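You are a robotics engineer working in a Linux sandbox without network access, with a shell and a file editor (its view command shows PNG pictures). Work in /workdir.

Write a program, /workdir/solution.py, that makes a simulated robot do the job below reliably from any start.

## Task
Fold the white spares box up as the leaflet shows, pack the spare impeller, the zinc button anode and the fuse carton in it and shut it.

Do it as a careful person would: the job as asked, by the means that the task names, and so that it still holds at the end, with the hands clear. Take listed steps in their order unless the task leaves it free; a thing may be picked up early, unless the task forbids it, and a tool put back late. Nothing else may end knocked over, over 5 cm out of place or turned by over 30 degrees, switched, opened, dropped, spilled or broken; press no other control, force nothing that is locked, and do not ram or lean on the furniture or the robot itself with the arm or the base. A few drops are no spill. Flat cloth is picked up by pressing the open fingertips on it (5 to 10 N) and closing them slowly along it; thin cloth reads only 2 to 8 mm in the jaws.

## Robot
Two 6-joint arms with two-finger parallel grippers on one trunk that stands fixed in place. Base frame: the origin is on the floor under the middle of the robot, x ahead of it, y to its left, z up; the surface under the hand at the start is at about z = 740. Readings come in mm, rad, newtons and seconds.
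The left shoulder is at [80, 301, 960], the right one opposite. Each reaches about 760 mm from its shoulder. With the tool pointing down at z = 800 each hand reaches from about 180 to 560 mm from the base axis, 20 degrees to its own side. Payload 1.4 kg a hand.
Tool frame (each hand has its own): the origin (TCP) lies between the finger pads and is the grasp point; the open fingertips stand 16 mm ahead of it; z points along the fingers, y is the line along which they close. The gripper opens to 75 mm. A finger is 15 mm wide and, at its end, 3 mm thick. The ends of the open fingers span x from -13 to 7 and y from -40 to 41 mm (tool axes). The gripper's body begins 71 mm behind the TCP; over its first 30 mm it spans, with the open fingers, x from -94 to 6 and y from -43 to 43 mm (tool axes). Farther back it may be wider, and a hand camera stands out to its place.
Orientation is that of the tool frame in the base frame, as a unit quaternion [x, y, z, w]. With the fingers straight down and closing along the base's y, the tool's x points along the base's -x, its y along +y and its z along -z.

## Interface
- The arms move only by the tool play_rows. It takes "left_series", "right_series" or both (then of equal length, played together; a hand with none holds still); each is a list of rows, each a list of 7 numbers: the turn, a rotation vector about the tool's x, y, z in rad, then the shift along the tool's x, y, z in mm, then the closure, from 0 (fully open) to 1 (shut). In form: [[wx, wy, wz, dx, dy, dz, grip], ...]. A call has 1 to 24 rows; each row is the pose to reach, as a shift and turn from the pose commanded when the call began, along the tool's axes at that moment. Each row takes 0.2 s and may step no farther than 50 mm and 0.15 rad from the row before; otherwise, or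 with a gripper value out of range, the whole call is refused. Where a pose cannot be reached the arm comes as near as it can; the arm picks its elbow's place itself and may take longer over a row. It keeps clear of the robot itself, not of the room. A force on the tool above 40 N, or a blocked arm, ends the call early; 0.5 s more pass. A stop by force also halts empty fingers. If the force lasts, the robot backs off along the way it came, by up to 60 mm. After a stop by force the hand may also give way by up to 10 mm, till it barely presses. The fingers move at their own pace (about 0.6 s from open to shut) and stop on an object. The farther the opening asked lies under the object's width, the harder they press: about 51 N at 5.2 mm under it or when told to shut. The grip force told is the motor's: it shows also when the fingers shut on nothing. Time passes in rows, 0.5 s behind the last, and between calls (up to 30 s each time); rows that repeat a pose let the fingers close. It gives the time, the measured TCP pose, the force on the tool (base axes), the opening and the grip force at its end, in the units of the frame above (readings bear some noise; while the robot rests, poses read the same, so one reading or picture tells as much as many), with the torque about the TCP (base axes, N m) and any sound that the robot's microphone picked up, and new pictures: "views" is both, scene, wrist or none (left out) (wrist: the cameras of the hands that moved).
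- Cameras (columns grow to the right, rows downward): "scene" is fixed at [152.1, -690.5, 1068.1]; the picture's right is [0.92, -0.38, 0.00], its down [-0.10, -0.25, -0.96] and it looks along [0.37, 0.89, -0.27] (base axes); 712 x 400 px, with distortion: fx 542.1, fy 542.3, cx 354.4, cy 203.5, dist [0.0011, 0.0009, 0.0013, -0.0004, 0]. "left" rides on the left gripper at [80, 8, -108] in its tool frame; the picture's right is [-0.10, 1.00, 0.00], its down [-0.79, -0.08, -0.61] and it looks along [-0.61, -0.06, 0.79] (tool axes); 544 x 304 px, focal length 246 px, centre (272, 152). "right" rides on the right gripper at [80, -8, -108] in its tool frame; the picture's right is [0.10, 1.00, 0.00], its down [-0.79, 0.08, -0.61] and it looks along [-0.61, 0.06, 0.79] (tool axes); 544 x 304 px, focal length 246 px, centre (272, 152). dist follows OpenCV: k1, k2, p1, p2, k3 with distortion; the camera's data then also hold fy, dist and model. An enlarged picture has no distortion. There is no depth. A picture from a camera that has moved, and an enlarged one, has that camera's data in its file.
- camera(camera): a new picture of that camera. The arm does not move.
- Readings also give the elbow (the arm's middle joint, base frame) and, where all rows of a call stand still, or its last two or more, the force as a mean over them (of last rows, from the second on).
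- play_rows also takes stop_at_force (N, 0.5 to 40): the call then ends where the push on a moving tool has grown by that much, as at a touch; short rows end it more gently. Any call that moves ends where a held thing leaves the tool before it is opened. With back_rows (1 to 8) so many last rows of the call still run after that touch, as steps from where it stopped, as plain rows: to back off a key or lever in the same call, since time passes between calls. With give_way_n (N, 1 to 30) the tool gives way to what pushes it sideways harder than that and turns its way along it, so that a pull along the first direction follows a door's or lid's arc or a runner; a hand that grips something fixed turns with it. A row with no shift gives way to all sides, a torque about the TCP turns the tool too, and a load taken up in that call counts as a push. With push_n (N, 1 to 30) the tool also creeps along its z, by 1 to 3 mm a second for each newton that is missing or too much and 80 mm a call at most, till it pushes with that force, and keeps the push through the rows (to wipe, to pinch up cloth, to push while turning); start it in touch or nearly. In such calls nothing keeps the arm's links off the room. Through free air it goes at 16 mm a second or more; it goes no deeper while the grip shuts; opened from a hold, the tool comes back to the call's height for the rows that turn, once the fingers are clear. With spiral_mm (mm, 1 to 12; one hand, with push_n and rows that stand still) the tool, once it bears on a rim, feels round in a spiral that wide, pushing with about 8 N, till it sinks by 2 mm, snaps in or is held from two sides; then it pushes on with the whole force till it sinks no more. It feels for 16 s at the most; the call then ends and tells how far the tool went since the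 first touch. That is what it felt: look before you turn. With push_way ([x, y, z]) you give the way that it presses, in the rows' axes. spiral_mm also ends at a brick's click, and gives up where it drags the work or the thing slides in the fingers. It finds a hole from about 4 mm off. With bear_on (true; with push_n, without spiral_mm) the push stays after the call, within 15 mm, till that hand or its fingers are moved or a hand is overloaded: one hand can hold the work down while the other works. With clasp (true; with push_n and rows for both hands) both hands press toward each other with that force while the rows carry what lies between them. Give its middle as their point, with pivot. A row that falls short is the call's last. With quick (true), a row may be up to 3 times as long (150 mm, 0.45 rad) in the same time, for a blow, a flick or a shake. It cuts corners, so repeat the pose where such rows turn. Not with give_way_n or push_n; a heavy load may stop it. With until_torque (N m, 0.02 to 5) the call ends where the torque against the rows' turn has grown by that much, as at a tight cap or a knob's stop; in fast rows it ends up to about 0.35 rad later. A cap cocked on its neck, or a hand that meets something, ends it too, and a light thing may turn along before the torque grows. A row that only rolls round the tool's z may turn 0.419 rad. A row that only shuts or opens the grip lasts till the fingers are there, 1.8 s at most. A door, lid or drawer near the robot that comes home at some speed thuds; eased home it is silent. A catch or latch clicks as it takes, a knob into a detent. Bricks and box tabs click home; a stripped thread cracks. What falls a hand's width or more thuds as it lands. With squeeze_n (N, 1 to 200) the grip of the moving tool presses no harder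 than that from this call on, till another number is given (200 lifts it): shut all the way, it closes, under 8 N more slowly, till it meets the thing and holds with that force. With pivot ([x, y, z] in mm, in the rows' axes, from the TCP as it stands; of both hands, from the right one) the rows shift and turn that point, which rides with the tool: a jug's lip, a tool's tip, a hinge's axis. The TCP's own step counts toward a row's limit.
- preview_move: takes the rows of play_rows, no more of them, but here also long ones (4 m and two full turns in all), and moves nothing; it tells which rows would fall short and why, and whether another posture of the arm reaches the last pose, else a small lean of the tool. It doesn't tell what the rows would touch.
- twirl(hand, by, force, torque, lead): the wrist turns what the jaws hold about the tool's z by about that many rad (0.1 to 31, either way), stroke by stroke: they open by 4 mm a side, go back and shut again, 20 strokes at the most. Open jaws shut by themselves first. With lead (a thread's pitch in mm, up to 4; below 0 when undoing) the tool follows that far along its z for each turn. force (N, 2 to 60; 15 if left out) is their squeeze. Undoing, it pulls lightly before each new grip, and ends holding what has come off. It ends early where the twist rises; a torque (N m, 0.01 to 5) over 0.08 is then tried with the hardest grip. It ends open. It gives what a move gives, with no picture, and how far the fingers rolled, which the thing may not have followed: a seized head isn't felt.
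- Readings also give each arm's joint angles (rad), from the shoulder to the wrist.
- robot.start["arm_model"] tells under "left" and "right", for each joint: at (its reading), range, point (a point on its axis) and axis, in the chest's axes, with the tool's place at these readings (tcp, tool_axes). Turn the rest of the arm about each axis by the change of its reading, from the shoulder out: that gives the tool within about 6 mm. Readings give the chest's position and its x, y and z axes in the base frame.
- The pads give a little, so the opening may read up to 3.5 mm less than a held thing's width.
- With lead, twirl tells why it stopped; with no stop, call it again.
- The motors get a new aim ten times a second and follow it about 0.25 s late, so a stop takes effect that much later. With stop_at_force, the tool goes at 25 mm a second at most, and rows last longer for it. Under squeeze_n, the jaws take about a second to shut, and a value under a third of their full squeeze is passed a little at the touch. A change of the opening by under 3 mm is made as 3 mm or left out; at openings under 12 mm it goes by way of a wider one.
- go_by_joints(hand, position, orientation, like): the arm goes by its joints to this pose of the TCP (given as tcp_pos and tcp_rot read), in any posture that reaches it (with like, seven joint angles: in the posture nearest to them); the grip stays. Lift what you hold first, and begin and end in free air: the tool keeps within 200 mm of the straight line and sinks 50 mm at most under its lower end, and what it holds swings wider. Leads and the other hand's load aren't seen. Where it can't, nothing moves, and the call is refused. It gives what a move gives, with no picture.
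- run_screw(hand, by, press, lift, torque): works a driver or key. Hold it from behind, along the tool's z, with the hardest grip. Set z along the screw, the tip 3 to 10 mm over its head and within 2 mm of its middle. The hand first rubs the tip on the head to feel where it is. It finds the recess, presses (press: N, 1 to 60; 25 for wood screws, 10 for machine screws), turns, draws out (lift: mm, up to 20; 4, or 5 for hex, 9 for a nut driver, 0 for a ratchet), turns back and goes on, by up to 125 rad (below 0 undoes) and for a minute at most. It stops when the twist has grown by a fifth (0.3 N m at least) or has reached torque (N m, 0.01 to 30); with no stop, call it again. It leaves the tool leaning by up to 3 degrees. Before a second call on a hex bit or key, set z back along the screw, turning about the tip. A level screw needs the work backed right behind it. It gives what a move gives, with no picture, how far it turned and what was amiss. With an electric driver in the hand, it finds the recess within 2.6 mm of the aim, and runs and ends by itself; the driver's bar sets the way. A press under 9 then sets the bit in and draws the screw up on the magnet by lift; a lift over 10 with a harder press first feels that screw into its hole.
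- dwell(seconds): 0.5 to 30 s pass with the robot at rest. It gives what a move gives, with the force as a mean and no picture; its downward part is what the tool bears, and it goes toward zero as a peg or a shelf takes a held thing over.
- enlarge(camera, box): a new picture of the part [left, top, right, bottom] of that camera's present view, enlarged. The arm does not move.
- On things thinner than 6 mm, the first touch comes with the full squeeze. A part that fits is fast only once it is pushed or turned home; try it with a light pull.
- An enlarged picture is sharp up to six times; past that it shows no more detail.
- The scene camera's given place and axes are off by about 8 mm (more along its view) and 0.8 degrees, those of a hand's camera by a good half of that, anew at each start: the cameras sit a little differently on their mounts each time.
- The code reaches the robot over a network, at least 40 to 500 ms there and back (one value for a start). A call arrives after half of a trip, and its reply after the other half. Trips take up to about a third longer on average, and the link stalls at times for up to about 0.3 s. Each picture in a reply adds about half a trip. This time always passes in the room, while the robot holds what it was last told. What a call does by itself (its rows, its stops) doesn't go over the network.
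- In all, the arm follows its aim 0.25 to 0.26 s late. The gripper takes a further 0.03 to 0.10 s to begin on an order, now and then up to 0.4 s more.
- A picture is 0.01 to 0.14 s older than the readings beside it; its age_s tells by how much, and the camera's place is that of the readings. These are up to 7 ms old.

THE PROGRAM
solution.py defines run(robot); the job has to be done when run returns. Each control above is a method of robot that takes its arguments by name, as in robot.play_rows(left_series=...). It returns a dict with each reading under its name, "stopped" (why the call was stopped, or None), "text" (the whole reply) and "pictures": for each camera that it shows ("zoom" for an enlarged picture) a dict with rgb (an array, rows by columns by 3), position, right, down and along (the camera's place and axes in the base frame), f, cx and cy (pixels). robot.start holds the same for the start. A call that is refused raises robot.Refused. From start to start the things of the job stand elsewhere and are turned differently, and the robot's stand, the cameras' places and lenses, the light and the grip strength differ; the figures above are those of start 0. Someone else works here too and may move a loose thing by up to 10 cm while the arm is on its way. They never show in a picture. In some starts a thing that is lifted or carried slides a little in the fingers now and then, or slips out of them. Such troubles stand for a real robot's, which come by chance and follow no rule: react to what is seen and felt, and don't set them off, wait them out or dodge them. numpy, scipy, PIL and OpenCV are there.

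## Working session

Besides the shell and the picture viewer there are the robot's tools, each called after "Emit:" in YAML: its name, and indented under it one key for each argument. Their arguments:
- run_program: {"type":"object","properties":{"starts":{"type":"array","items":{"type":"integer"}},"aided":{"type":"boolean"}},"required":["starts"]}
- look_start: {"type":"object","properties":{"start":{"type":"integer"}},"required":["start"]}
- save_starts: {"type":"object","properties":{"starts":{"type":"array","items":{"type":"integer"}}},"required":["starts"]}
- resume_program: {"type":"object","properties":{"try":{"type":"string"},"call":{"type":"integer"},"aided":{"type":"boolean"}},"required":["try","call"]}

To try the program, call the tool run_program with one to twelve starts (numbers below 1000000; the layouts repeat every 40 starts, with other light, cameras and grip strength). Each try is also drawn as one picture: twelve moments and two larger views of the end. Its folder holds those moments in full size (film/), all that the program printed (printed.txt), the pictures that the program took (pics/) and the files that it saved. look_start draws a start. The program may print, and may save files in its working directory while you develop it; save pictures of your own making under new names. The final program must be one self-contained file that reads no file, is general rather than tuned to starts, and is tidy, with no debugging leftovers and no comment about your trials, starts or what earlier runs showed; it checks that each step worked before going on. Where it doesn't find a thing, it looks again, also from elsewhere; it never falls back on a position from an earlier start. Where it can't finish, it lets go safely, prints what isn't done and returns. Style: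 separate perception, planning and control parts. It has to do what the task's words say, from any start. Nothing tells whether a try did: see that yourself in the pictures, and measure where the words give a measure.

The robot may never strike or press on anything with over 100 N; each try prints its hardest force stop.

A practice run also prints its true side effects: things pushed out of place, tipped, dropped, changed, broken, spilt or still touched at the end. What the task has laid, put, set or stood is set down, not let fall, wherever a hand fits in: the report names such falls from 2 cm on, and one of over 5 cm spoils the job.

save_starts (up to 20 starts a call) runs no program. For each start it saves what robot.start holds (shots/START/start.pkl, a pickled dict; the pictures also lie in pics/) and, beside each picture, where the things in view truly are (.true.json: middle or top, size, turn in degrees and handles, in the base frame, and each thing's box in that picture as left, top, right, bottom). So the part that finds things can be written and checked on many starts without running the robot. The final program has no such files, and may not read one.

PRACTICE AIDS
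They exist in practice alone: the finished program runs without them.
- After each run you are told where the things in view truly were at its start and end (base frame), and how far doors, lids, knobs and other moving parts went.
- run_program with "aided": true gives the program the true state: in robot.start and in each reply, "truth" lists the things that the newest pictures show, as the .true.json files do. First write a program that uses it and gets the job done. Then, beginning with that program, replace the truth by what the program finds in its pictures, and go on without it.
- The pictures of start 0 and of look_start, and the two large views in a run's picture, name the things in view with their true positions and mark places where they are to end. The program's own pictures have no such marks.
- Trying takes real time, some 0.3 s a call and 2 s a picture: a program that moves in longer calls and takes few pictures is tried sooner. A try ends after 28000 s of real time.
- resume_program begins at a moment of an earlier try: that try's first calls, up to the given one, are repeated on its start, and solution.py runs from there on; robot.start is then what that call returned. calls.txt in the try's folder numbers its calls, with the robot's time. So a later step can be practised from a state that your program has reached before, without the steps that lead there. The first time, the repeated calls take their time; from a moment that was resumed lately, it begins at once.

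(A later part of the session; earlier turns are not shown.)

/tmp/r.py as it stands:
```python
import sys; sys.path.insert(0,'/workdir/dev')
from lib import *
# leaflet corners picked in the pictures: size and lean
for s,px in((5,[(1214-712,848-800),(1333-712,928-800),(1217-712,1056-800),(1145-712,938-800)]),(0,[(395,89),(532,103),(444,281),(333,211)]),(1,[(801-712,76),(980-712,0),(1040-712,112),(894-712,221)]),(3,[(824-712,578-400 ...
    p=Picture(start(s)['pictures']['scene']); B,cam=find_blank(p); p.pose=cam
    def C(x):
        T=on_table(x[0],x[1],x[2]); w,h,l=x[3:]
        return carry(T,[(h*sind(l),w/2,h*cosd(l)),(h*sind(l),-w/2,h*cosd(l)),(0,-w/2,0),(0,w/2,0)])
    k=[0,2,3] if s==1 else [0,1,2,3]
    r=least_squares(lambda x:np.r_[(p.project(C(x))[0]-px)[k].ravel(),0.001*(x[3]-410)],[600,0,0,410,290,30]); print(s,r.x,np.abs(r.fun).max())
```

```bash
cd /workdir && wc -l src/*.py && cat b.sh && cat dev/r.py
```

```text
   137 src/a_geometry.py
   174 src/b_arm.py
   165 src/c_box.py
   211 src/d_see.py
   174 src/d_seeb.py
   186 src/d_seec.py
   260 src/e_plan.py
   398 src/e_planb.py
   255 src/e_planc.py
   213 src/f_control.py
   608 src/g_job.py
  2781 total
#!/bin/bash
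# ./b.sh            -> clean solution ; ./b.sh dev/x.py ... -> with dev harness
cd /workdir; cat $(LC_ALL=C ls src/[a-z]_*.py) "$@" > solution.py; python3 -m py_compile solution.py
RESUME=[('090_start199',10)]; TRIES=2; UNTIL=11
def MID(j): j.angles.update(front=52,top=66,inner=52); j.otherwise={}
_ro=roll_over
@wrap_method(Job,'prepare')
def _prep(old,j,*a):
    PEEK[:]=[]; s=old(j,*a); PEEK[:]=[('scene','right'),('front','top','inner'),('left',)]; SPLIT[0]=4; return s
@wrap_method(Job,'close_wall')
def _cw(old,j):
    SPLIT[0]=0; return old(j)
```

```bash
cd /workdir && cat src/g_job.py
```

```text
Hold = collections.namedtuple("Hold", "holder hand place")


class Worker(Layout):
    """Moves the hands among the things, and keeps its idea of them up to date."""

    def __init__(self, arms):
        super().__init__(on_table(400, 0, 0))
        self.arms, self.models = arms, arms.model
        self.palettes, self.leads = {}, {name: [] for name in SPARES}
        self.held, self.busy, self.seen = None, set(), False

    # ----- Moving

    def travel(self, hand, q, grip=None):
        """Take a hand through free air to these joint angles."""
        arms, other = self.arms, opposite(hand)
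        grip = arms.grip[hand] if grip is None else grip
        width = max(arms.width(hand), OPENING * (1 - grip))
        arms.swing(hand, self.route(self.models[hand], arms.wanted[hand], q, width, arms.hands()[other]), grip)
        if gap(arms.at(hand), arms.goal(hand))[0] > 30:
            raise Hitch(f"the {hand} hand is held up on its way")

    def go_to(self, hand, T, grip=None):
        self.travel(hand, self.models[hand].joints_for(T)[0], grip)
        self.arms.settle(hand)

    def park(self, hand):
        if np.abs(self.arms.wanted[hand] - PARK[hand]).max() > 0.01:
            self.travel(hand, PARK[hand])

    def make_way(self, hand, poses):
        """Park the other hand if it is idle and near any of these poses."""
        other = opposite(hand)
        at, width = self.arms.hands()[other]
        if other not in self.busy and any(hands_apart({hand: T, other: at}, {hand: OPENING, other: width}) < 90 for T in poses):
            self.park(other)

    def perform(self, script):
        arms, hand = self.arms, script.hand
        if all(h == hand for h, _, _ in script.poses()):
            self.make_way(hand, [T for _, T, _ in script.poses()][::3])
        before = {**{name: self.angles[name] for name in script.result}, **script.mishap, **self.otherwise}
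        self.seen, self.otherwise = False, {**script.result, **script.mishap, **self.otherwise}
        extra = dict.fromkeys(HANDS, NO_PUSH)
        for stroke in script.strokes:
            if stroke.free:
                self.go_to(hand, stroke.ways[hand][0].T, stroke.ways[hand][0].grip)
            elif stroke.ways:
                ways = {h: [Aim(aim.T, aim.push + extra[h], aim.grip) for aim in way] for h, way in stroke.ways.items()}
                arms.move(ways, stroke.step, **({"squeeze_n": stroke.squeeze} if stroke.squeeze else {}))
            if stroke.insist:
                arms.catch_up(stroke.ways, stroke.insist)
                extra = {h: arms.push[h] - way[-1].push for h, way in stroke.ways.items()}
            if stroke.reads and not stroke.reads[0] <= arms.width(hand) <= stroke.reads[1]:
                raise Hitch(f"the {hand} jaws read {arms.width(hand):.1f} mm where they should hold card")
            if stroke.hold:
                arms.wait(stroke.hold)
        self.angles.update(script.result)
        self.otherwise = before

    def back_off(self, hand):
        """Let go of whatever the hand has and draw it back."""
        arms = self.arms
        T = arms.at(hand)
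        grip = closure(arms.width(hand) + 22) if 0.3 < arms.width(hand) < 60 else arms.grip[hand]
        away = [backed(T, 45), shifted(T, 45 * Z)]
        away = max(away, key=lambda A: min(0, self.models[hand].joints_for(A)[1], self.clearances(hand, A, OPENING, {})["beam"]))
        try:
            arms.move({hand: [T, Aim(T, grip=grip), T, T, away]}, 10)
        except Hitch as hitch:
            print("While drawing back:", hitch)
        self.busy.discard(hand)
        if self.held and self.held.hand == hand:
            self.held = None

    def hold(self, holder):
        script = holding(self, holder)
        self.held = Hold(holder, script.hand, self.place)
        self.perform(script)
        self.busy.add(script.hand)
        self.arms.ease(script.hand)

    def let_go(self):
        if self.held:
            holder, hand, _ = self.held
            T = self.arms.goal(hand)
            way = [T, shifted(T, 10 * Z)] if holder else [T, Aim(T, grip=closure(26)), T, T, shifted(T, 50 * Z)]
            self.arms.move({hand: way}, 10)
            self.busy.discard(hand)
            self.held = None

    # ----- Looking

    def photograph(self, camera):
        picture = self.arms.picture(camera)
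        picture.classes = self.palettes[camera].classes(picture)
        for hand in HANDS:
            if len(self.load[hand]):
                picture.hidden = picture.hidden | picture.covered([carry(self.arms.at(hand), self.load[hand])], 4)
        picture.blind = self.blind(picture)
        return picture

    def box_picture(self, hand):
        picture = self.photograph(hand)
        picture.hidden = picture.hidden | self.behind_spares(picture)
        picture.blind = picture.blind | picture.hidden
        return picture

    def look(self, hands, subject=(), doubt=1.0):
        """Bring the box's place and creases up to date, with an eye to the subject's creases."""
        arms, pictures, fit = self.arms, [], None
        expected, otherwise = dict(self.angles), {**self.angles, **self.otherwise}
        for hand in (list(hands) * 4)[:4]:
            if opposite(hand) not in self.busy:
                self.park(opposite(hand))
            q = self.box_view(self.models[hand], arms.hands(), subject, pictures)
            if q is None:
                continue
            self.travel(hand, q, OPEN)
            pictures.insert(0, self.box_picture(hand))
            fit = locate_box(pictures, self.place, expected, otherwise, self.loose())
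            if fit.misfit() < 2 * GOOD_FIT:
                self.set_place(fit.shape.place)
                self.angles = dict(fit.shape.angles)
            if fit.misfit() < GOOD_FIT and Doubt(fit.shape, subject, self.loose(), pictures).left().max() < doubt:
                break
        if fit is None or fit.misfit() > 2 * GOOD_FIT:
            self.angles = expected
            raise Hitch("the box is not to be made out")
        self.seen, self.otherwise = True, {}

    def see_spares(self, picture, expected=None):
        """Take in the spares that a picture shows well, and return their names; one just seen need not show its colour."""
        masked, found = picture.blind | picture.covered(box_hulls(self.place, self.angles), 3), []
        for name in ("carton", "impeller", "anode"):
            spot = None if name in self.packed else spot_spares(picture, masked).get(name)
            guesses = [(spot[1], 0.55)] if spot and spot[0] > 0.6 and gap(spot[1], picture.pose)[0] < 450 else []
            for guess, enough in guesses + ([(self.spares[name], 0.7)] if name == expected else []):
                filled, place = fit_spare(picture, masked, name, guess)
                if filled > enough and picture.clear(carry(place, 1.15 * SPARES[name].hull)).all():
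                    self.spares[name] = place
                    found.append(name)
                    break
            if name in self.spares:
                masked = masked | picture.covered([carry(self.spares[name], SPARES[name].hull)], 2)
        return found

    def view(self, target, distance):
        """Point the camera of a free hand at the target; returns that hand, or None."""
        for hand in sorted(set(HANDS) - self.busy, key=lambda h: np.linalg.norm(target - arm_base(h))):
            other = opposite(hand)
            beside_it = self.arms.hands()[other] if other in self.busy else (forward(other, PARK[other]), OPENING)
            q = self.plain_view(self.models[hand], target, distance, beside_it)
            if q is not None:
                self.make_way(hand, [self.models[hand].tool(q)])
                self.travel(hand, q, OPEN)
                return hand
        return None

    def find_spare(self, name):
        """Look at a spare from close by: where it was last seen, where it seemed to be, then all over the table."""
        last = [self.spares[name][:3, 3]] if name in self.spares else []
        sweep = [np.array([x, y, TABLE]) for x in range(-40, 641, 170) for y in range(-800, 801, 200) if np.hypot(x - 60, abs(y) - 300) < 680]
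        sweep = sorted((p for p in sweep if self.table.inset(p) > -60), key=lambda p: np.linalg.norm(p - (last + [self.place[:3, 3]])[0]))
        for target, distance in [(p, 280) for p in last + self.leads[name][:3]] + [(p, 350) for p in last + sweep]:
            hand = self.view(target, distance)
            if hand and name in self.see_spares(self.photograph(hand)):
                at = self.spares[name][:3, 3]
                if np.linalg.norm(at - target) < 60 or ((hand := self.view(at, 280)) and name in self.see_spares(self.photograph(hand))):
                    return self.spares[name]
        raise Trouble(f"the {name} is not to be found")


# =============================================================================
# The job
# =============================================================================

class Job(Worker):
    def __init__(self, arms):
        super().__init__(arms)
        self.calibration, self.bench, self.sites, self.site = None, None, {}, None

    # ----- Getting to know the place

    def first_sight(self, again):
        """Find the flat blank, and return the scene camera's picture."""
        arms, self.calibration = self.arms, Calibration(self.models)
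        self.leaflet = on_table(520, 0, 0)
        for hand in HANDS:
            self.park(hand)
        scene = arms.picture("scene")
        found = None if again % 2 else find_blank(scene, Picture(arms.robot.start["pictures"]["scene"], "scene"))
        for y in (150, -150, 0, 300, -300):
            if not found and (hand := self.view(np.array([400.0, y, TABLE]), 380)):
                found = find_blank(arms.picture(hand))
        if not found:
            raise Hitch("the flat box is not to be found")
        self.set_place(found[0])
        self.leaflet = on_table(max(480, carry(self.place, BLANK_RIM[0])[:, 0].max() - 30), self.place[1, 3], 0)
        self.calibration.new_place(self.place)
        return scene

    def calibrate(self, hand, count):
        """Fit the arm's model to views of the flat blank, and return the pictures."""
        calibration, pictures, sighted = self.calibration, [], 0
        self.park(opposite(hand))
        for q in itertools.islice(self.blank_views(self.models[hand], len(calibration.guesses)), 2 * count + 4):
            self.travel(hand, q, OPEN)
            picture, known = self.arms.picture(hand), len(calibration.sightings[hand]) > 2
            sighting = (known and sight_blank(picture, self.place, 14)) or sight_blank(picture, self.place, 40)
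            if not sighting:
                continue
            seen_at = picture.pose @ inverse(sighting[0])
            if known and np.linalg.norm((seen_at - self.place)[:2, 3]) > 15:
                calibration.new_place(seen_at)
                pictures = []
            calibration.add(hand, picture.joints, *sighting)
            pictures, sighted = pictures + [picture], sighted + 1
            if sighted == count:
                calibration.fingertips[hand] = find_fingertips(pictures, self.models[hand].mount) or calibration.fingertips.get(hand)
            calibration.solve(2)
            self.set_place(calibration.place())
            if sighted == count:
                return pictures
        raise Hitch(f"the {hand} camera cannot make out the flat box")

    def survey(self, again):
        """Calibrate the arms, and find the table, the leaflet and the spares."""
        arms, pictures = self.arms, {"scene": [self.first_sight(again)]}
        for hand in HANDS:
            pictures[hand] = self.calibrate(hand, 6)
            for picture in pictures[hand]:
                arms.situate(picture)
            self.palettes[hand] = Palette(pictures[hand], self.place)
            for x, y in ((150, 580), (350, 450), (580, 380), (560, 60), (300, 120)):
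                q = self.plain_view(self.models[hand], np.array([x, y * SIDE[hand], TABLE]), 340, arms.hands()[opposite(hand)])
                if q is not None:
                    self.travel(hand, q)
                    pictures[hand].append(arms.picture(hand))
        fit = locate_camera(pictures["scene"][0], self.place, 14)
        if fit and pictures["scene"][0].clear(carry(self.place, BLANK_RIM[0])).mean() > 0.3:
            arms.scene_pose = pictures["scene"][0].pose = fit[0]
            self.palettes["scene"] = Palette(pictures["scene"], self.place)
        pictures = [picture for camera in self.palettes for picture in pictures[camera]]
        self.bench = Bench(self.place)
        for picture in pictures:
            arms.situate(picture)
            picture.classes = self.palettes[picture.camera].classes(picture)
            self.bench.add(picture)
        self.table, leaflet = self.bench.outline(), self.bench.leaflet()
        self.leaflet = self.leaflet if leaflet is None else leaflet
        spots = [spot_spares(p, self.blind(p) | p.covered(box_hulls(self.place, self.angles), 3)) for p in pictures]
        for name in SPARES:
            for _, place in sorted((spot[name] for spot in spots if name in spot), key=lambda spot: -spot[0]):
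                if all(np.linalg.norm(place[:3, 3] - lead) > 60 for lead in self.leads[name]):
                    self.leads[name].append(place[:3, 3])
        for name in ("carton", "impeller", "anode"):
            self.find_spare(name)
        self.sites = plan_sites(self, self.models)

    def clear_the_way(self):
        """Set aside the spares that lie where the card will slide or the hands will work."""
        path = [carry(blend(self.place, self.sites["tray"].place, s), BLANK_RIM[0][::2]) for s in np.linspace(0, 1.05, 12)]
        taken = np.vstack(path + [site.footprint() for site in self.sites.values()])
        for _ in range(8):
            blocking = [name for name, at in self.spares.items()
                        if spare_distance(name, at, taken * (1, 1, 0) + TABLE * Z).min() < min(22, spare_distance(name, at, path[0]).min() - 3)]
            if not blocking:
                return
            self.set_aside(blocking[0], taken)
        raise Trouble("the spares cannot be set aside")

    def lay_out(self):
        """Slide the flat blank to where both hands can work on it, and calibrate the arms there."""
        self.clear_the_way()
        self.look([self.front_hand])
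        self.bring("tray")
        self.calibration.new_place(self.place)
        for hand in (self.front_hand, self.lid_hand):
            self.calibrate(hand, 7)

    # ----- Folding

    def bring(self, name):
        """Move the box to the place for a group of steps."""
        site, arms, hand = self.sites[name], self.arms, self.front_hand
        for again in range(8):
            if site.will_do(self.place, again):
                self.site = name
                return
            if name == "tray":
                self.let_go()
                scripts, reached = drag(self, self.models, site.place)
                if not scripts:
                    continue
                for script in scripts:
                    self.perform(script)
                self.set_place(reached)
            else:
                if not self.held or self.held.holder:
                    self.let_go()
                    self.hold(None)
                self.park(self.lid_hand)
                T = site.place @ inverse(self.place) @ arms.goal(hand)
                arms.move({hand: [arms.goal(hand), T, T, Aim(T, -8 * Z)]}, 10)
                self.set_place(site.place)
                self.held = Hold(None, hand, self.place)
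            self.look([self.lid_hand if self.held else hand])
        raise Trouble("the box cannot be brought within reach")

    def recover(self):
        """Get both hands empty and off the box after a hitch, and see how it is now."""
        slipped = self.put_back()
        for hand in sorted(HANDS, key=lambda h: bool(self.held) and h == self.held.hand):
            if self.arms.at(hand)[2, 3] < TABLE + 220:
                self.back_off(hand)
        self.held, self.busy, self.seen = None, set(), False
        if self.table:
            self.look(HANDS, list(self.otherwise))
        if slipped:
            self.find_spare(slipped)

    def persist(self, action, tries=6):
        """Do action(earlier tries) until it goes without a hitch."""
        for again in range(tries):
            try:
                if again:
                    self.recover()
                return action(again)
            except Hitch as hitch:
                print("A try failed, as", hitch)
        raise Trouble("all tries have failed")

    def get_ready(self, step, subject):
        """Have the box in its place for a step, held, and seen as it is now."""
        worker = opposite(holding(self, step.holder).hand)
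        if self.site != step.site:
            self.bring(step.site)
        for _ in range(4):
            if not self.held or self.held.holder != step.holder:
                self.let_go()
                self.hold(step.holder)
            if not self.seen:
                self.look([worker], subject)
            if gap(self.place, self.held.place)[0] < 12:
                return
            self.let_go()
        raise Hitch("the box does not stay where it is held")

    def prepare(self, step, again, subject):
        """Get ready for a step and return its script; a box that has strayed out of easy reach is brought back first."""
        if not self.sites[step.site].allows(holding(self, step.holder)):
            self.site = None
        self.get_ready(step, subject)
        if not self.sites[step.site].allows(step.plan(self, again)):
            self.site = None
            self.get_ready(step, subject)
        return step.plan(self, again)

    def fold(self, step, again):
        def folded():
            return all(low <= self.angles[name] <= high for name, (low, high) in step.ranges.items())

        if again and folded():
            return
        script = self.prepare(step, again, step.ranges)
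        self.perform(script)
        self.look([script.hand], step.ranges)
        if not folded():
            self.otherwise = {**script.result, **script.mishap}
            raise Hitch("the card does not stay folded")

    def close_wall(self):
        """Squeeze the double wall shut right down to its foot, and return how far off the hand that leaves."""
        arms, hand = self.arms, self.front_hand
        for _ in range(5):
            self.perform(squeeze_wall(self))
            lag = (arms.at(hand) - arms.goal(hand))[:3, 3]
            if lag[2] < 3 and arms.width(hand) < DOUBLE_WALL[1]:
                break
        if not DOUBLE_WALL[0] < arms.width(hand) < DOUBLE_WALL[1] + 4:
            raise Hitch("the inner wall does not fold down")
        return lag

    def lock_wall(self, step, again):
        """Roll the inner wall into the box and work at it until both of its tabs have clicked home."""
        arms, script = self.arms, self.prepare(step, again, ["front"])
        if arms.clicks < 2:
            self.perform(script)
            lag = self.close_wall()
            for force in (20, 22, 25, 27, 27):
                if arms.clicks < 2:
                    self.perform(rub_wall_down(self, force))
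                if arms.clicks < 2 and arms.width(script.hand) > DOUBLE_WALL[1]:
                    lag = self.close_wall()
            self.perform(leave_wall(self))
            self.set_place(shifted(self.place, (lag @ self.v) * self.v))
            self.otherwise = {}
        self.perform(press_wall_top(self))
        if arms.clicks < 2:
            self.otherwise = {"front": 50.0, "top": 45.0, "inner": 30.0}
            raise Hitch("the inner wall's tabs do not click home")
        self.locked = [name for name in CREASES if name.startswith(("front", "top", "inner", "side"))]
        self.angles.update(dict.fromkeys(self.locked, 90.0))
        self.otherwise = {}

    # ----- Packing

    def grasp(self, name, plan):
        """Pick a spare up as planned by plan(place); returns the transfer, or None if there is no way."""
        arms, spare = self.arms, SPARES[name]
        self.find_spare(name)
        for _ in range(5):
            place = self.spares.pop(name)
            transfer, self.spares[name] = plan(place), place
            if transfer is None:
                return None
            hand = transfer.hand
            self.make_way(hand, [transfer.take, transfer.put, shifted(transfer.put, 150 * Z)])
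            self.go_to(hand, before_taking(transfer.take), OPEN)
            picture = self.photograph(hand)
            if name not in self.see_spares(picture, name):
                self.find_spare(name)
            elif (transfer := followed(transfer, self.spares[name], picture.pose)) and self.models[hand].joints_for(transfer.take)[1] > 0.005:
                break
        else:
            raise Hitch(f"the {name} does not show clearly")
        T, place = transfer.take, transfer.origin
        arms.move({hand: [before_taking(T), backed(T, 28)]}, 15)
        shift = along_sight(picture.pose, place[:3, 3] + 10 * Z, self.feel_table(hand, T))
        T, place = shifted(T, shift), shifted(place, shift)
        if np.linalg.norm(shift[:2]) > 3:
            arms.move({hand: [shifted(T, 4 * Z - shift * SIDEWAYS)]}, 8)
            self.feel_table(hand, T)
        low = (T, -2 * Z) if name == "anode" else (shifted(T, 2 * Z), NO_PUSH)  # the anode is a dome with a low rim
        arms.move({hand: [Aim(*low)] + [Aim(*low, SHUT)] * 6}, squeeze_n=spare.squeeze)
        transfer = transfer._replace(take=T, origin=place)
        del self.spares[name]
        arms.carried, self.load[hand] = transfer, carry(inverse(T) @ place, box_surface(spare.hull.min(0), spare.hull.max(0), 20))
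        if not self.holds_spare():
            arms.move({hand: [shifted(T, 5 * Z)] * 6})
        self.check_grip()
        arms.move({hand: [shifted(T, 35 * Z)]}, 10)
        self.check_grip()
        return transfer

    def feel_table(self, hand, T):
        """Set the fingertips down in this pose, and return how much higher than that they come to rest."""
        self.arms.move({hand: [shifted(T, 5 * Z)] * 2 + [Aim(T, -3 * Z)] * 3}, 8)
        rise = self.arms.at(hand)[2, 3] - T[2, 3]
        if rise > 13:
            raise Hitch("the fingers do not get down to the table")
        return max(rise, -5.0)

    def holds_spare(self):
        return abs(self.arms.width(self.arms.carried.hand) - SPARES[self.arms.carried.name].width) < 7

    def check_grip(self):
        if not self.holds_spare():
            raise Hitch(f"the {self.arms.carried.name} is not in the jaws")

    def leave_spare(self, place):
        carried, self.arms.carried = self.arms.carried, None
        self.spares[carried.name], self.load[carried.hand] = place, np.zeros((0, 3))

    def set_down(self, T, place):
        """Lower the carried spare till it stands, and let go."""
        arms, hand = self.arms, self.arms.carried.hand
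        arms.move({hand: [shifted(T, 15 * Z), shifted(T, 3 * Z), Aim(T, -2 * Z), Aim(T, -2 * Z)]}, 10)
        self.check_grip()
        self.leave_spare(place)
        T = shifted(T, 2 * Z)
        arms.move({hand: [Aim(T, grip=closure(arms.width(hand) + 10)), T, T, shifted(T, (HOVER + 10) * Z)]}, 12)

    def put_back(self):
        """Return a carried spare to where it was taken; if it has slipped out, take it to be below the hand and return its name."""
        carried = self.arms.carried
        if carried and self.holds_spare():
            self.go_to(carried.hand, shifted(carried.take, 35 * Z))
            self.set_down(carried.take, carried.origin)
        elif carried:
            self.leave_spare(on_table(*self.arms.at(carried.hand)[:2, 3], 0))
            return carried.name
        return None

    def set_aside(self, name, taken):
        """Carry a spare to a free spot of the table that is easy to reach."""
        def plan(place):
            spots = free_spots(self, self.bench, name, place, taken)
            ways = (plan_transfer(self, self.models, name, place, spot) for spot in [*spots[:4], *spots[4::1 + len(spots) // 12]])
            return next(filter(None, ways), None)

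        transfer = self.grasp(name, plan)
        if transfer is None:
            raise Trouble(f"the {name} is out of reach")
        self.go_to(transfer.hand, shifted(transfer.put, 35 * Z))
        self.set_down(transfer.put, transfer.place)

    def pack(self, name):
        (u, v), along = SPARES[name].slot, self.u if name == "carton" else self.v
        self.bring("shut")
        self.let_go()
        transfer = self.grasp(name, lambda place: plan_transfer(self, self.models, name, place, self.spot(u, v, CARD), along))
        if transfer is None:
            self.set_aside(name, self.sites["shut"].footprint())
            raise Hitch(f"the {name} had to be moved first")
        hand = transfer.hand
        self.go_to(hand, before_putting(transfer.put))
        fit = locate_box([self.box_picture(hand)], self.place, self.angles, self.angles, self.loose())
        if fit.misfit() < 2 * GOOD_FIT and gap(fit.shape.place, self.place)[0] > 15:
            self.set_place(fit.shape.place)
            raise Hitch("the box has been moved")
        self.set_down(transfer.put, transfer.place)
        self.packed.add(name)
        self.look([hand])

    # ----- Shutting

    def shut(self):
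        arms, sprung = self.arms, {"back": 50.0, "lid": 45.0, "flap": 72.0}
        self.bring("shut")
        self.let_go()
        self.look([self.lid_hand], ("back", "lid", "flap"), 0.85)
        if self.angles["back"] + self.angles["lid"] < 168:
            self.perform(stop_in_front(self))
            self.busy.add(self.front_hand)
            try:
                if self.angles["back"] + self.angles["lid"] < 80:
                    self.perform(crease_lid(self))
                self.perform(straddle_lid(self))
                self.busy.add(self.lid_hand)
                self.perform(leave_stop(self))
                self.tuck()
            except Hitch:
                self.angles.update(sprung)
                raise
        else:
            self.go_to(self.front_hand, shifted(press_lid(self, 0).T, 40 * Z), SHUT)
        self.press_lid_home()
        arms.wait(HOLD_TIME)
        self.otherwise = sprung
        self.look(HANDS, ["lid"])
        if self.angles["back"] + self.angles["lid"] < 175 or self.angles["back"] < 80:
            raise Hitch("the lid does not stay shut")

    def tuck(self):
        """Get the flap behind the inner wall; if it lands on the wall instead, the lid keeps its hand from coming down."""
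        arms, hand = self.arms, self.lid_hand
        for more in (0, 1.5, 3):
            self.perform(tuck_flap(self, more))
            if arms.at(hand)[2, 3] < arms.goal(hand)[2, 3] + 3.5:
                return self.perform(onto_lid(self))
        raise Hitch("the flap does not go into the box")

    def press_lid_home(self):
        """Press the lid down gently until it is level, and lift the hands off it."""
        arms, hand, T = self.arms, self.front_hand, press_lid(self, 0).T
        arms.move({hand: [shifted(T, 8 * Z), press_lid(self, 1.5), press_lid(self, 1.5)]}, 3)
        for force in np.arange(2, 12, 0.7):
            if arms.at(hand)[2, 3] < T[2, 3] + 0.5:
                break
            arms.move({hand: [press_lid(self, force)] * 3})
        if self.lid_hand in self.busy:
            A = arms.goal(self.lid_hand)
            arms.move({self.lid_hand: [shifted(A, 3 * (Z - self.v)), shifted(A, 60 * Z - 10 * self.v)]}, 6)
        arms.wait(HOLD_TIME)
        arms.move({hand: [T, shifted(T, 20 * Z), shifted(T, 60 * Z)]}, 6)
        self.busy.clear()
        self.angles.update(back=88.0, lid=92.0, flap=88.0)

    def stages(self):
        """What there is to do, in order: (description, action that is told the number of earlier tries)."""
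        yield "look over the table", self.survey
        yield "lay the flat box within reach", lambda again: self.lay_out()
        for step in procedure(self):
            yield step.what, functools.partial(self.lock_wall if "inner" in step.ranges else self.fold, step)
        for name in SPARES:
            yield f"pack the {name}", lambda again, name=name: name in self.packed or self.pack(name)
        yield "shut the box", lambda again: self.shut()

    def withdraw(self):
        """Leave the hands empty and clear of everything."""
        for _ in range(3):
            try:
                self.put_back()
                for hand in HANDS:
                    if self.arms.at(hand)[2, 3] < TABLE + 120:
                        self.back_off(hand)
                for hand in HANDS:
                    self.park(hand)
                return
            except (Hitch, self.arms.robot.Refused) as hitch:
                print("While withdrawing:", hitch)


def run(robot):
    job = Job(Arms(robot))
    stages = job.stages()
    for what, action in stages:
        try:
            job.persist(action)
        except (Trouble, robot.Refused) as trouble:
            print(f"Stopped, as {trouble}. Not done:", "; ".join(dict.fromkeys([what] + [later for later, _ in stages])))
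            break
    job.withdraw()
```

```bash
cd /workdir && cat src/e_plan.py
```

```text
# =============================================================================
# Planning
# =============================================================================

BEAM = (np.array([-100.0, -440.0, 795.0]), np.array([165.0, 440.0, 860.0]))
SHOULDER = 80.0  # the radius of a ball that holds an arm's first joints
PARK = {hand: np.array([SIDE[hand] * 0.9, 0.0, 1.6, 1.4, 0.0, 0.0]) for hand in HANDS}


def make_finger():
    points = []
    for z in (16, 12, 8, 3, -3, -10, -17, -24, -32, -40, -48, -58):
        far = np.interp(-z, [-16, 0, 21, 32, 41, 47], [-6, -19, -40, -56, -75, -95])
        thick = np.interp(-z, [-16, 10, 50], [3, 6, 22.5])
        points += [(x, y, z) for x in np.linspace(far, 6.5, int((6.5 - far) / 9) + 2) for y in (0, thick)]
    return np.array(points)


FINGER = make_finger()
PALM_PARTS = [box_surface((-95, -44, -100), (7, 44, -60), 14), box_surface((-76, -32, -190), (-12, 32, -100), 22),
              box_surface((66, -21, -129), (94, 21, -101), 14), box_surface((-12, -8, -135), (66, 8, -115), 16)]
PALM = np.vstack(PALM_PARTS)


def hand_points(width):
    """Points on the fingers and on the rest of the hand, in the tool's axes."""
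    finger = FINGER + (0, width / 2, 0)
    return np.vstack([finger, finger * (1, -1, 1)]), PALM


# Balls that fill the arm: (link, distance along it, distance off it on the outside of the bend, radius).
ARM_BALLS = np.array([(0, 87, 0, 50), (0, 140, 0, 45), (0, 200, 0, 45), (0, 263, 0, 60), (1, 60, 20, 40), (1, 105, 26, 36), (1, 150, 26, 36),
                      (1, 200, 16, 42), (1, 254, 0, 51), (2, 35, -6, 41), (2, 75, 7, 38), (2, 72, 40, 36), (2, 72, 66, 37)])


def arm_balls(hand, T):
    """Centres and radii of the balls that fill the arm behind the hand."""
    q = solve_arm(hand, T)[0]
    joints, link = arm_chain(hand, q)[0], ARM_BALLS[:, 0]
    along = np.diff(joints, axis=0) / np.array([[UPPER_ARM], [FOREARM], [WRIST]])
    off = np.cross(along, (-np.sin(q[0]), np.cos(q[0]), 0))
    return joints[link] + ARM_BALLS[:, 1:2] * along[link] + ARM_BALLS[:, 2:3] * off[link], ARM_BALLS[:, 3]


def robot_hulls(hands, camera):
    """Point sets whose hulls cover what a camera can see of the robot."""
    ball = box_surface((-1, -1, -1), (1, 1, 1), 1)
    ball /= np.linalg.norm(ball, axis=1)[:, None]
    hulls = [box_surface(*BEAM, 40)]
    for hand, (T, width) in hands.items():
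        finger = FINGER + (0, width / 2, 0)
        parts = [part * (1, side, 1) for side in (1, -1) for part in (finger[finger[:, 2] >= -10], finger[finger[:, 2] <= -10])]
        parts.append(box_surface((-95, -width / 2 - 27, -80), (4, width / 2 + 27, -52), 14))
        hulls += [carry(T, part) for part in parts + PALM_PARTS[:1 if hand == camera else 4]]
        if hand != camera:
            balls = [arm_base(hand) - 100 * Z + 60 * ball] + [centre + (radius + 8) * ball for centre, radius in zip(*arm_balls(hand, T))]
            hulls += [np.vstack(pair) for pair in zip(balls, balls[1:])]
    return hulls


def hands_apart(poses, widths):
    """The least distance between the two arms."""
    clouds = []
    for hand in HANDS:
        points = carry(poses[hand], np.vstack(hand_points(widths[hand]))[::3])
        centres, radii = arm_balls(hand, poses[hand])
        clouds.append((np.vstack([points, centres]), np.r_[np.zeros(len(points)), radii]))
    (a, ra), (b, rb) = clouds
    return float((cdist(a, b) - ra[:, None] - rb).min())


MARGIN = {"beam": 24.0, "table": 10.0, "leaflet": 18.0, "spares": 10.0, "arm": 40.0}


def spare_distance(name, place, points):
    points, hull = carry(inverse(place), points), SPARES[name].hull
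    if name == "carton":
        return box_distance(points, hull.min(0), hull.max(0))
    return np.maximum(np.linalg.norm(points[:, :2], axis=1) - SPARES[name].radius, points[:, 2] - hull[:, 2].max())


def placed(rot, tool_point, at):
    return pose(rot, at - rot @ np.asarray(tool_point, float))


def backed(T, by):
    return shifted(T, -by * T[:3, 2])


def ends(sign):
    return "+" if sign > 0 else "-"


class Layout:
    """Where the box and the things around it are, and the poses that follow from that."""

    def __init__(self, place):
        self.angles, self.leaflet, self.table = dict.fromkeys(CREASES, 0.0), None, None
        self.spares, self.load, self.locked = {}, dict.fromkeys(HANDS, np.zeros((0, 3))), ()
        self.otherwise = {}  # the other angles that the creases worked since the last look may have
        self.packed = set()
        self.set_place(place)

    def set_place(self, place):
        """u points away from the robot across the box, v from the lid to the front wall."""
        self.spares.update({name: place @ inverse(self.place) @ self.spares[name] for name in self.packed})
        self.place, self.far = place, int(np.sign(place[0, 0]))
        self.u, self.v = self.far * place[:3, 0], -place[:3, 1]
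        self.front_hand, self.lid_hand = HANDS if self.v[1] > 0 else HANDS[::-1]

    def spot(self, u, v, z):
        return self.place[:3, 3] + u * self.u + v * self.v + z * Z

    def tilt(self, camera, lean_u=0.0, lean_v=0.0):
        """A tool pointing down with its camera to that side, its top then leant along u and v."""
        return turn(np.cross(Z, self.v), lean_v) @ turn(np.cross(Z, self.u), lean_u) @ axes(-Z, camera)

    def panel(self, name, **changes):
        return panel_poses(self.place, {**self.angles, **changes})[name]

    def loose(self):
        """The creases that have been bent and are not locked."""
        return [name for name in CREASES if abs(self.angles[name]) > 3 and name not in self.locked]

    def panels(self):
        """Each panel's pose, and how far from there it may truly be."""
        hulls, sway = box_hulls(self.place, self.angles), np.zeros(len(PANELS))
        for name, doubt in {**dict.fromkeys(self.loose(), 2), **dict.fromkeys(self.otherwise, 7)}.items():
            bent = box_hulls(self.place, {**self.angles, name: self.angles[name] + doubt})
            sway = np.hypot(sway, [np.linalg.norm(a - b, axis=1).max() for a, b in zip(hulls, bent)])
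        return {name: (P, far) for (name, P), far in zip(panel_poses(self.place, self.angles).items(), sway)}

    def clearances(self, hand, T, width, panels, other=None):
        """How far an arm keeps from each obstacle, beyond the margin that it needs."""
        points = carry(T, np.vstack([*hand_points(width), self.load[hand]]))
        centres, radii = arm_balls(hand, T)
        shoulder = np.r_[np.linalg.norm(points - arm_base(hand), axis=1) - SHOULDER, np.full(len(radii), np.inf)]
        points, radii = np.vstack([points, centres]), np.r_[np.zeros(len(points)), radii]
        found = {"beam": np.minimum(box_distance(points, *BEAM), shoulder), "table": points[:, 2] - TABLE}
        if self.leaflet is not None:
            found["leaflet"] = leaflet_distance(self.leaflet, points)
        if self.spares:
            found["spares"] = np.min([spare_distance(name, place, points) for name, place in self.spares.items()], 0)
        found.update({name: panel_distance(name, P, points) - sway for name, (P, sway) in panels.items()})
        out = {name: float((d - radii).min()) - MARGIN.get(name, 10.0) for name, d in found.items()}
        if other is not None:
            out["arm"] = hands_apart({hand: T, opposite(hand): other[0]}, {hand: width, opposite(hand): other[1]}) - MARGIN["arm"]
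        return out

    def route(self, model, start, goal, width, other):
        """Joint angles to pass through from start to goal, as clear of everything as the two ends allow."""
        panels = self.panels()
        tools = [model.tool(q) for q in (start, goal)]
        at_ends = [self.clearances(model.hand, T, width, panels, other) for T in tools]
        known = {}

        def leg(a, b):
            key = a.tobytes() + b.tobytes()
            if key not in known:
                worst = 0.0
                for q in np.linspace(a, b, 3 + int(np.abs(b - a).max() / 0.07))[1:]:
                    T = model.tool(q)
                    away = [0.15 * gap(T, end)[0] for end in tools]
                    for name, c in self.clearances(model.hand, T, width, panels, other).items():
                        worst = min(worst, c - min(0.0, *(e[name] + d - 2 for e, d in zip(at_ends, away))))
                known[key] = worst
            return known[key]

        def stops(T):
            poses = [backed(T, 50), shifted(T, 60 * Z), shifted(backed(T, 40), 60 * Z), shifted(T, 120 * Z)]
            return [[]] + [[q] for q, room in map(model.joints_for, poses) if room > 0]

        def cost(way):
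            return sum(np.abs(b - a).max() + 0.2 for a, b in zip(way, way[1:]))

        chance = np.random.default_rng(0)
        middles = [np.clip((start + goal) / 2 + chance.normal([0, -0.25, -0.1, 0, 0, 0], 0.3), JOINT_LOW + 0.05, JOINT_HIGH - 0.05)
                   for _ in range(12)]
        ways = [[start, *a, *m, *b, goal] for a in stops(tools[0]) for b in stops(tools[1])
                for m in [[]] + [[q] for q in middles + [PARK[model.hand]]]]
        best, best_score = None, -np.inf
        for way in sorted(ways, key=cost):
            score = 0.0
            for a, b in zip(way, way[1:]):
                score = min(score, leg(a, b)) if score > best_score else score
            if score > best_score:
                best, best_score = way, score
            if best_score >= 0:
                break
        self.tight = best_score
        return best[1:]

    def blank_views(self, model, seed):
        """Joint angles, varied in every joint, from which the hand's camera looks at the flat blank."""
        chance, other = np.random.default_rng(seed), opposite(model.hand)
        parked = forward(other, PARK[other]), OPENING
        for _ in range(6000):
            at = carry(self.place, chance.uniform((-90, -170, 70), (70, 270, 160)))
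            azimuth = azimuth_of(at - arm_base(model.hand))
            pitch, lean, roll = chance.uniform((-50, -35, -100), (20, 35, 100))
            T = pose(turn(Z, azimuth) @ turn(Y, pitch) @ turn(X, lean) @ turn(Z, roll) @ DOWN, at)
            camera = T @ model.mount
            if camera[2, 2] > -0.6 or camera[2, 3] < TABLE + 150:
                continue
            x, y, _ = carry(inverse(self.place), camera[:3, 3] + camera[:3, 2] * (TABLE - camera[2, 3]) / camera[2, 2])
            q, room = model.joints_for(T)
            if abs(x) < 90 and -110 < y < 240 and room > 0.12:
                if min(self.clearances(model.hand, T, OPENING, {}, parked).values()) > 35:
                    yield q

    def viewpoint(self, model, target, panels, other, distance, pitch, azimuth, lean, aside=0.0):
        """Joint angles at which the hand's camera has the target in view, if the arm has room there."""
        rot = turn(Z, azimuth_of(arm_base(model.hand) - target) + azimuth) @ turn(Y, pitch) @ turn(X, lean) @ axes(-Z, X)
        T = placed(rot, carry(model.mount, distance * unit((aside, -0.15, 1))), target)
        q, room = model.joints_for(T)
        if room > 0.05:
            room = self.clearances(model.hand, T, OPENING, panels, other)
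            if min(room.values()) > 8 and room["arm"] > 18:
                return q
        return None

    def plain_view(self, model, target, distance, other):
        """The steepest and plainest viewpoint, or None."""
        options = itertools.product((-40, -25, -10, 5, 20), (0, 30, -30, 60, -60, 90, -90), (0, 18, -18))
        panels = self.panels()
        views = (self.viewpoint(model, target, panels, other, distance, *option)
                 for option in sorted(options, key=lambda o: abs(o[0] + 28) + 0.4 * abs(o[1]) + abs(o[2])))
        return next((q for q in views if q is not None), None)

    def blind(self, picture):
        """The pixels where the table cannot show, the box and the spares aside."""
        return picture.hidden | picture.covered([leaflet_hull(self.leaflet)], 3) | (1 - picture.covered([self.table.hull], 0))

    def behind_spares(self, picture):
        return picture.covered([carry(at, SPARES[name].hull) for name, at in self.spares.items()], 8)

    def box_view(self, model, hands, subject, pictures):
        """Joint angles from which the hand's camera would add most to what these pictures tell of the box."""
        hand, hulls = model.hand, dict(zip(PANELS, box_hulls(self.place, self.angles)))
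        doubt = Doubt(BoxShape(self.place, self.angles), subject, self.loose(), pictures)
        middle, chance, views = hulls["floor"].mean(0) + 15 * Z, np.random.default_rng(len(pictures)), []
        aim, panels = np.vstack([hulls[name] for name in subject or PANELS]).mean(0) - middle, self.panels()
        for k in range(3000):
            q = self.viewpoint(model, middle + chance.uniform(0, 0.7) * aim, panels, hands[opposite(hand)],
                               *chance.uniform((200, -45, -110, -30, -0.4), (290 + k / 30, 20, 110, 30, 0.4)))
            if q is not None and all(p.camera != hand or np.abs(p.joints - q).max() > 0.4 for p in pictures):
                views.append(q)
            if len(views) == 45:
                break

        def rating(q):
            picture = copy.copy(model.lens)
            picture.pose = model.tool(q) @ model.camera_mount()
            picture.hidden = picture.covered(robot_hulls({**hands, hand: (model.tool(q), OPENING)}, hand), 4)
            picture.blind = self.blind(picture) | self.behind_spares(picture)
            return np.square(doubt.left(picture)).sum()

        return min(views, key=rating, default=None)
```

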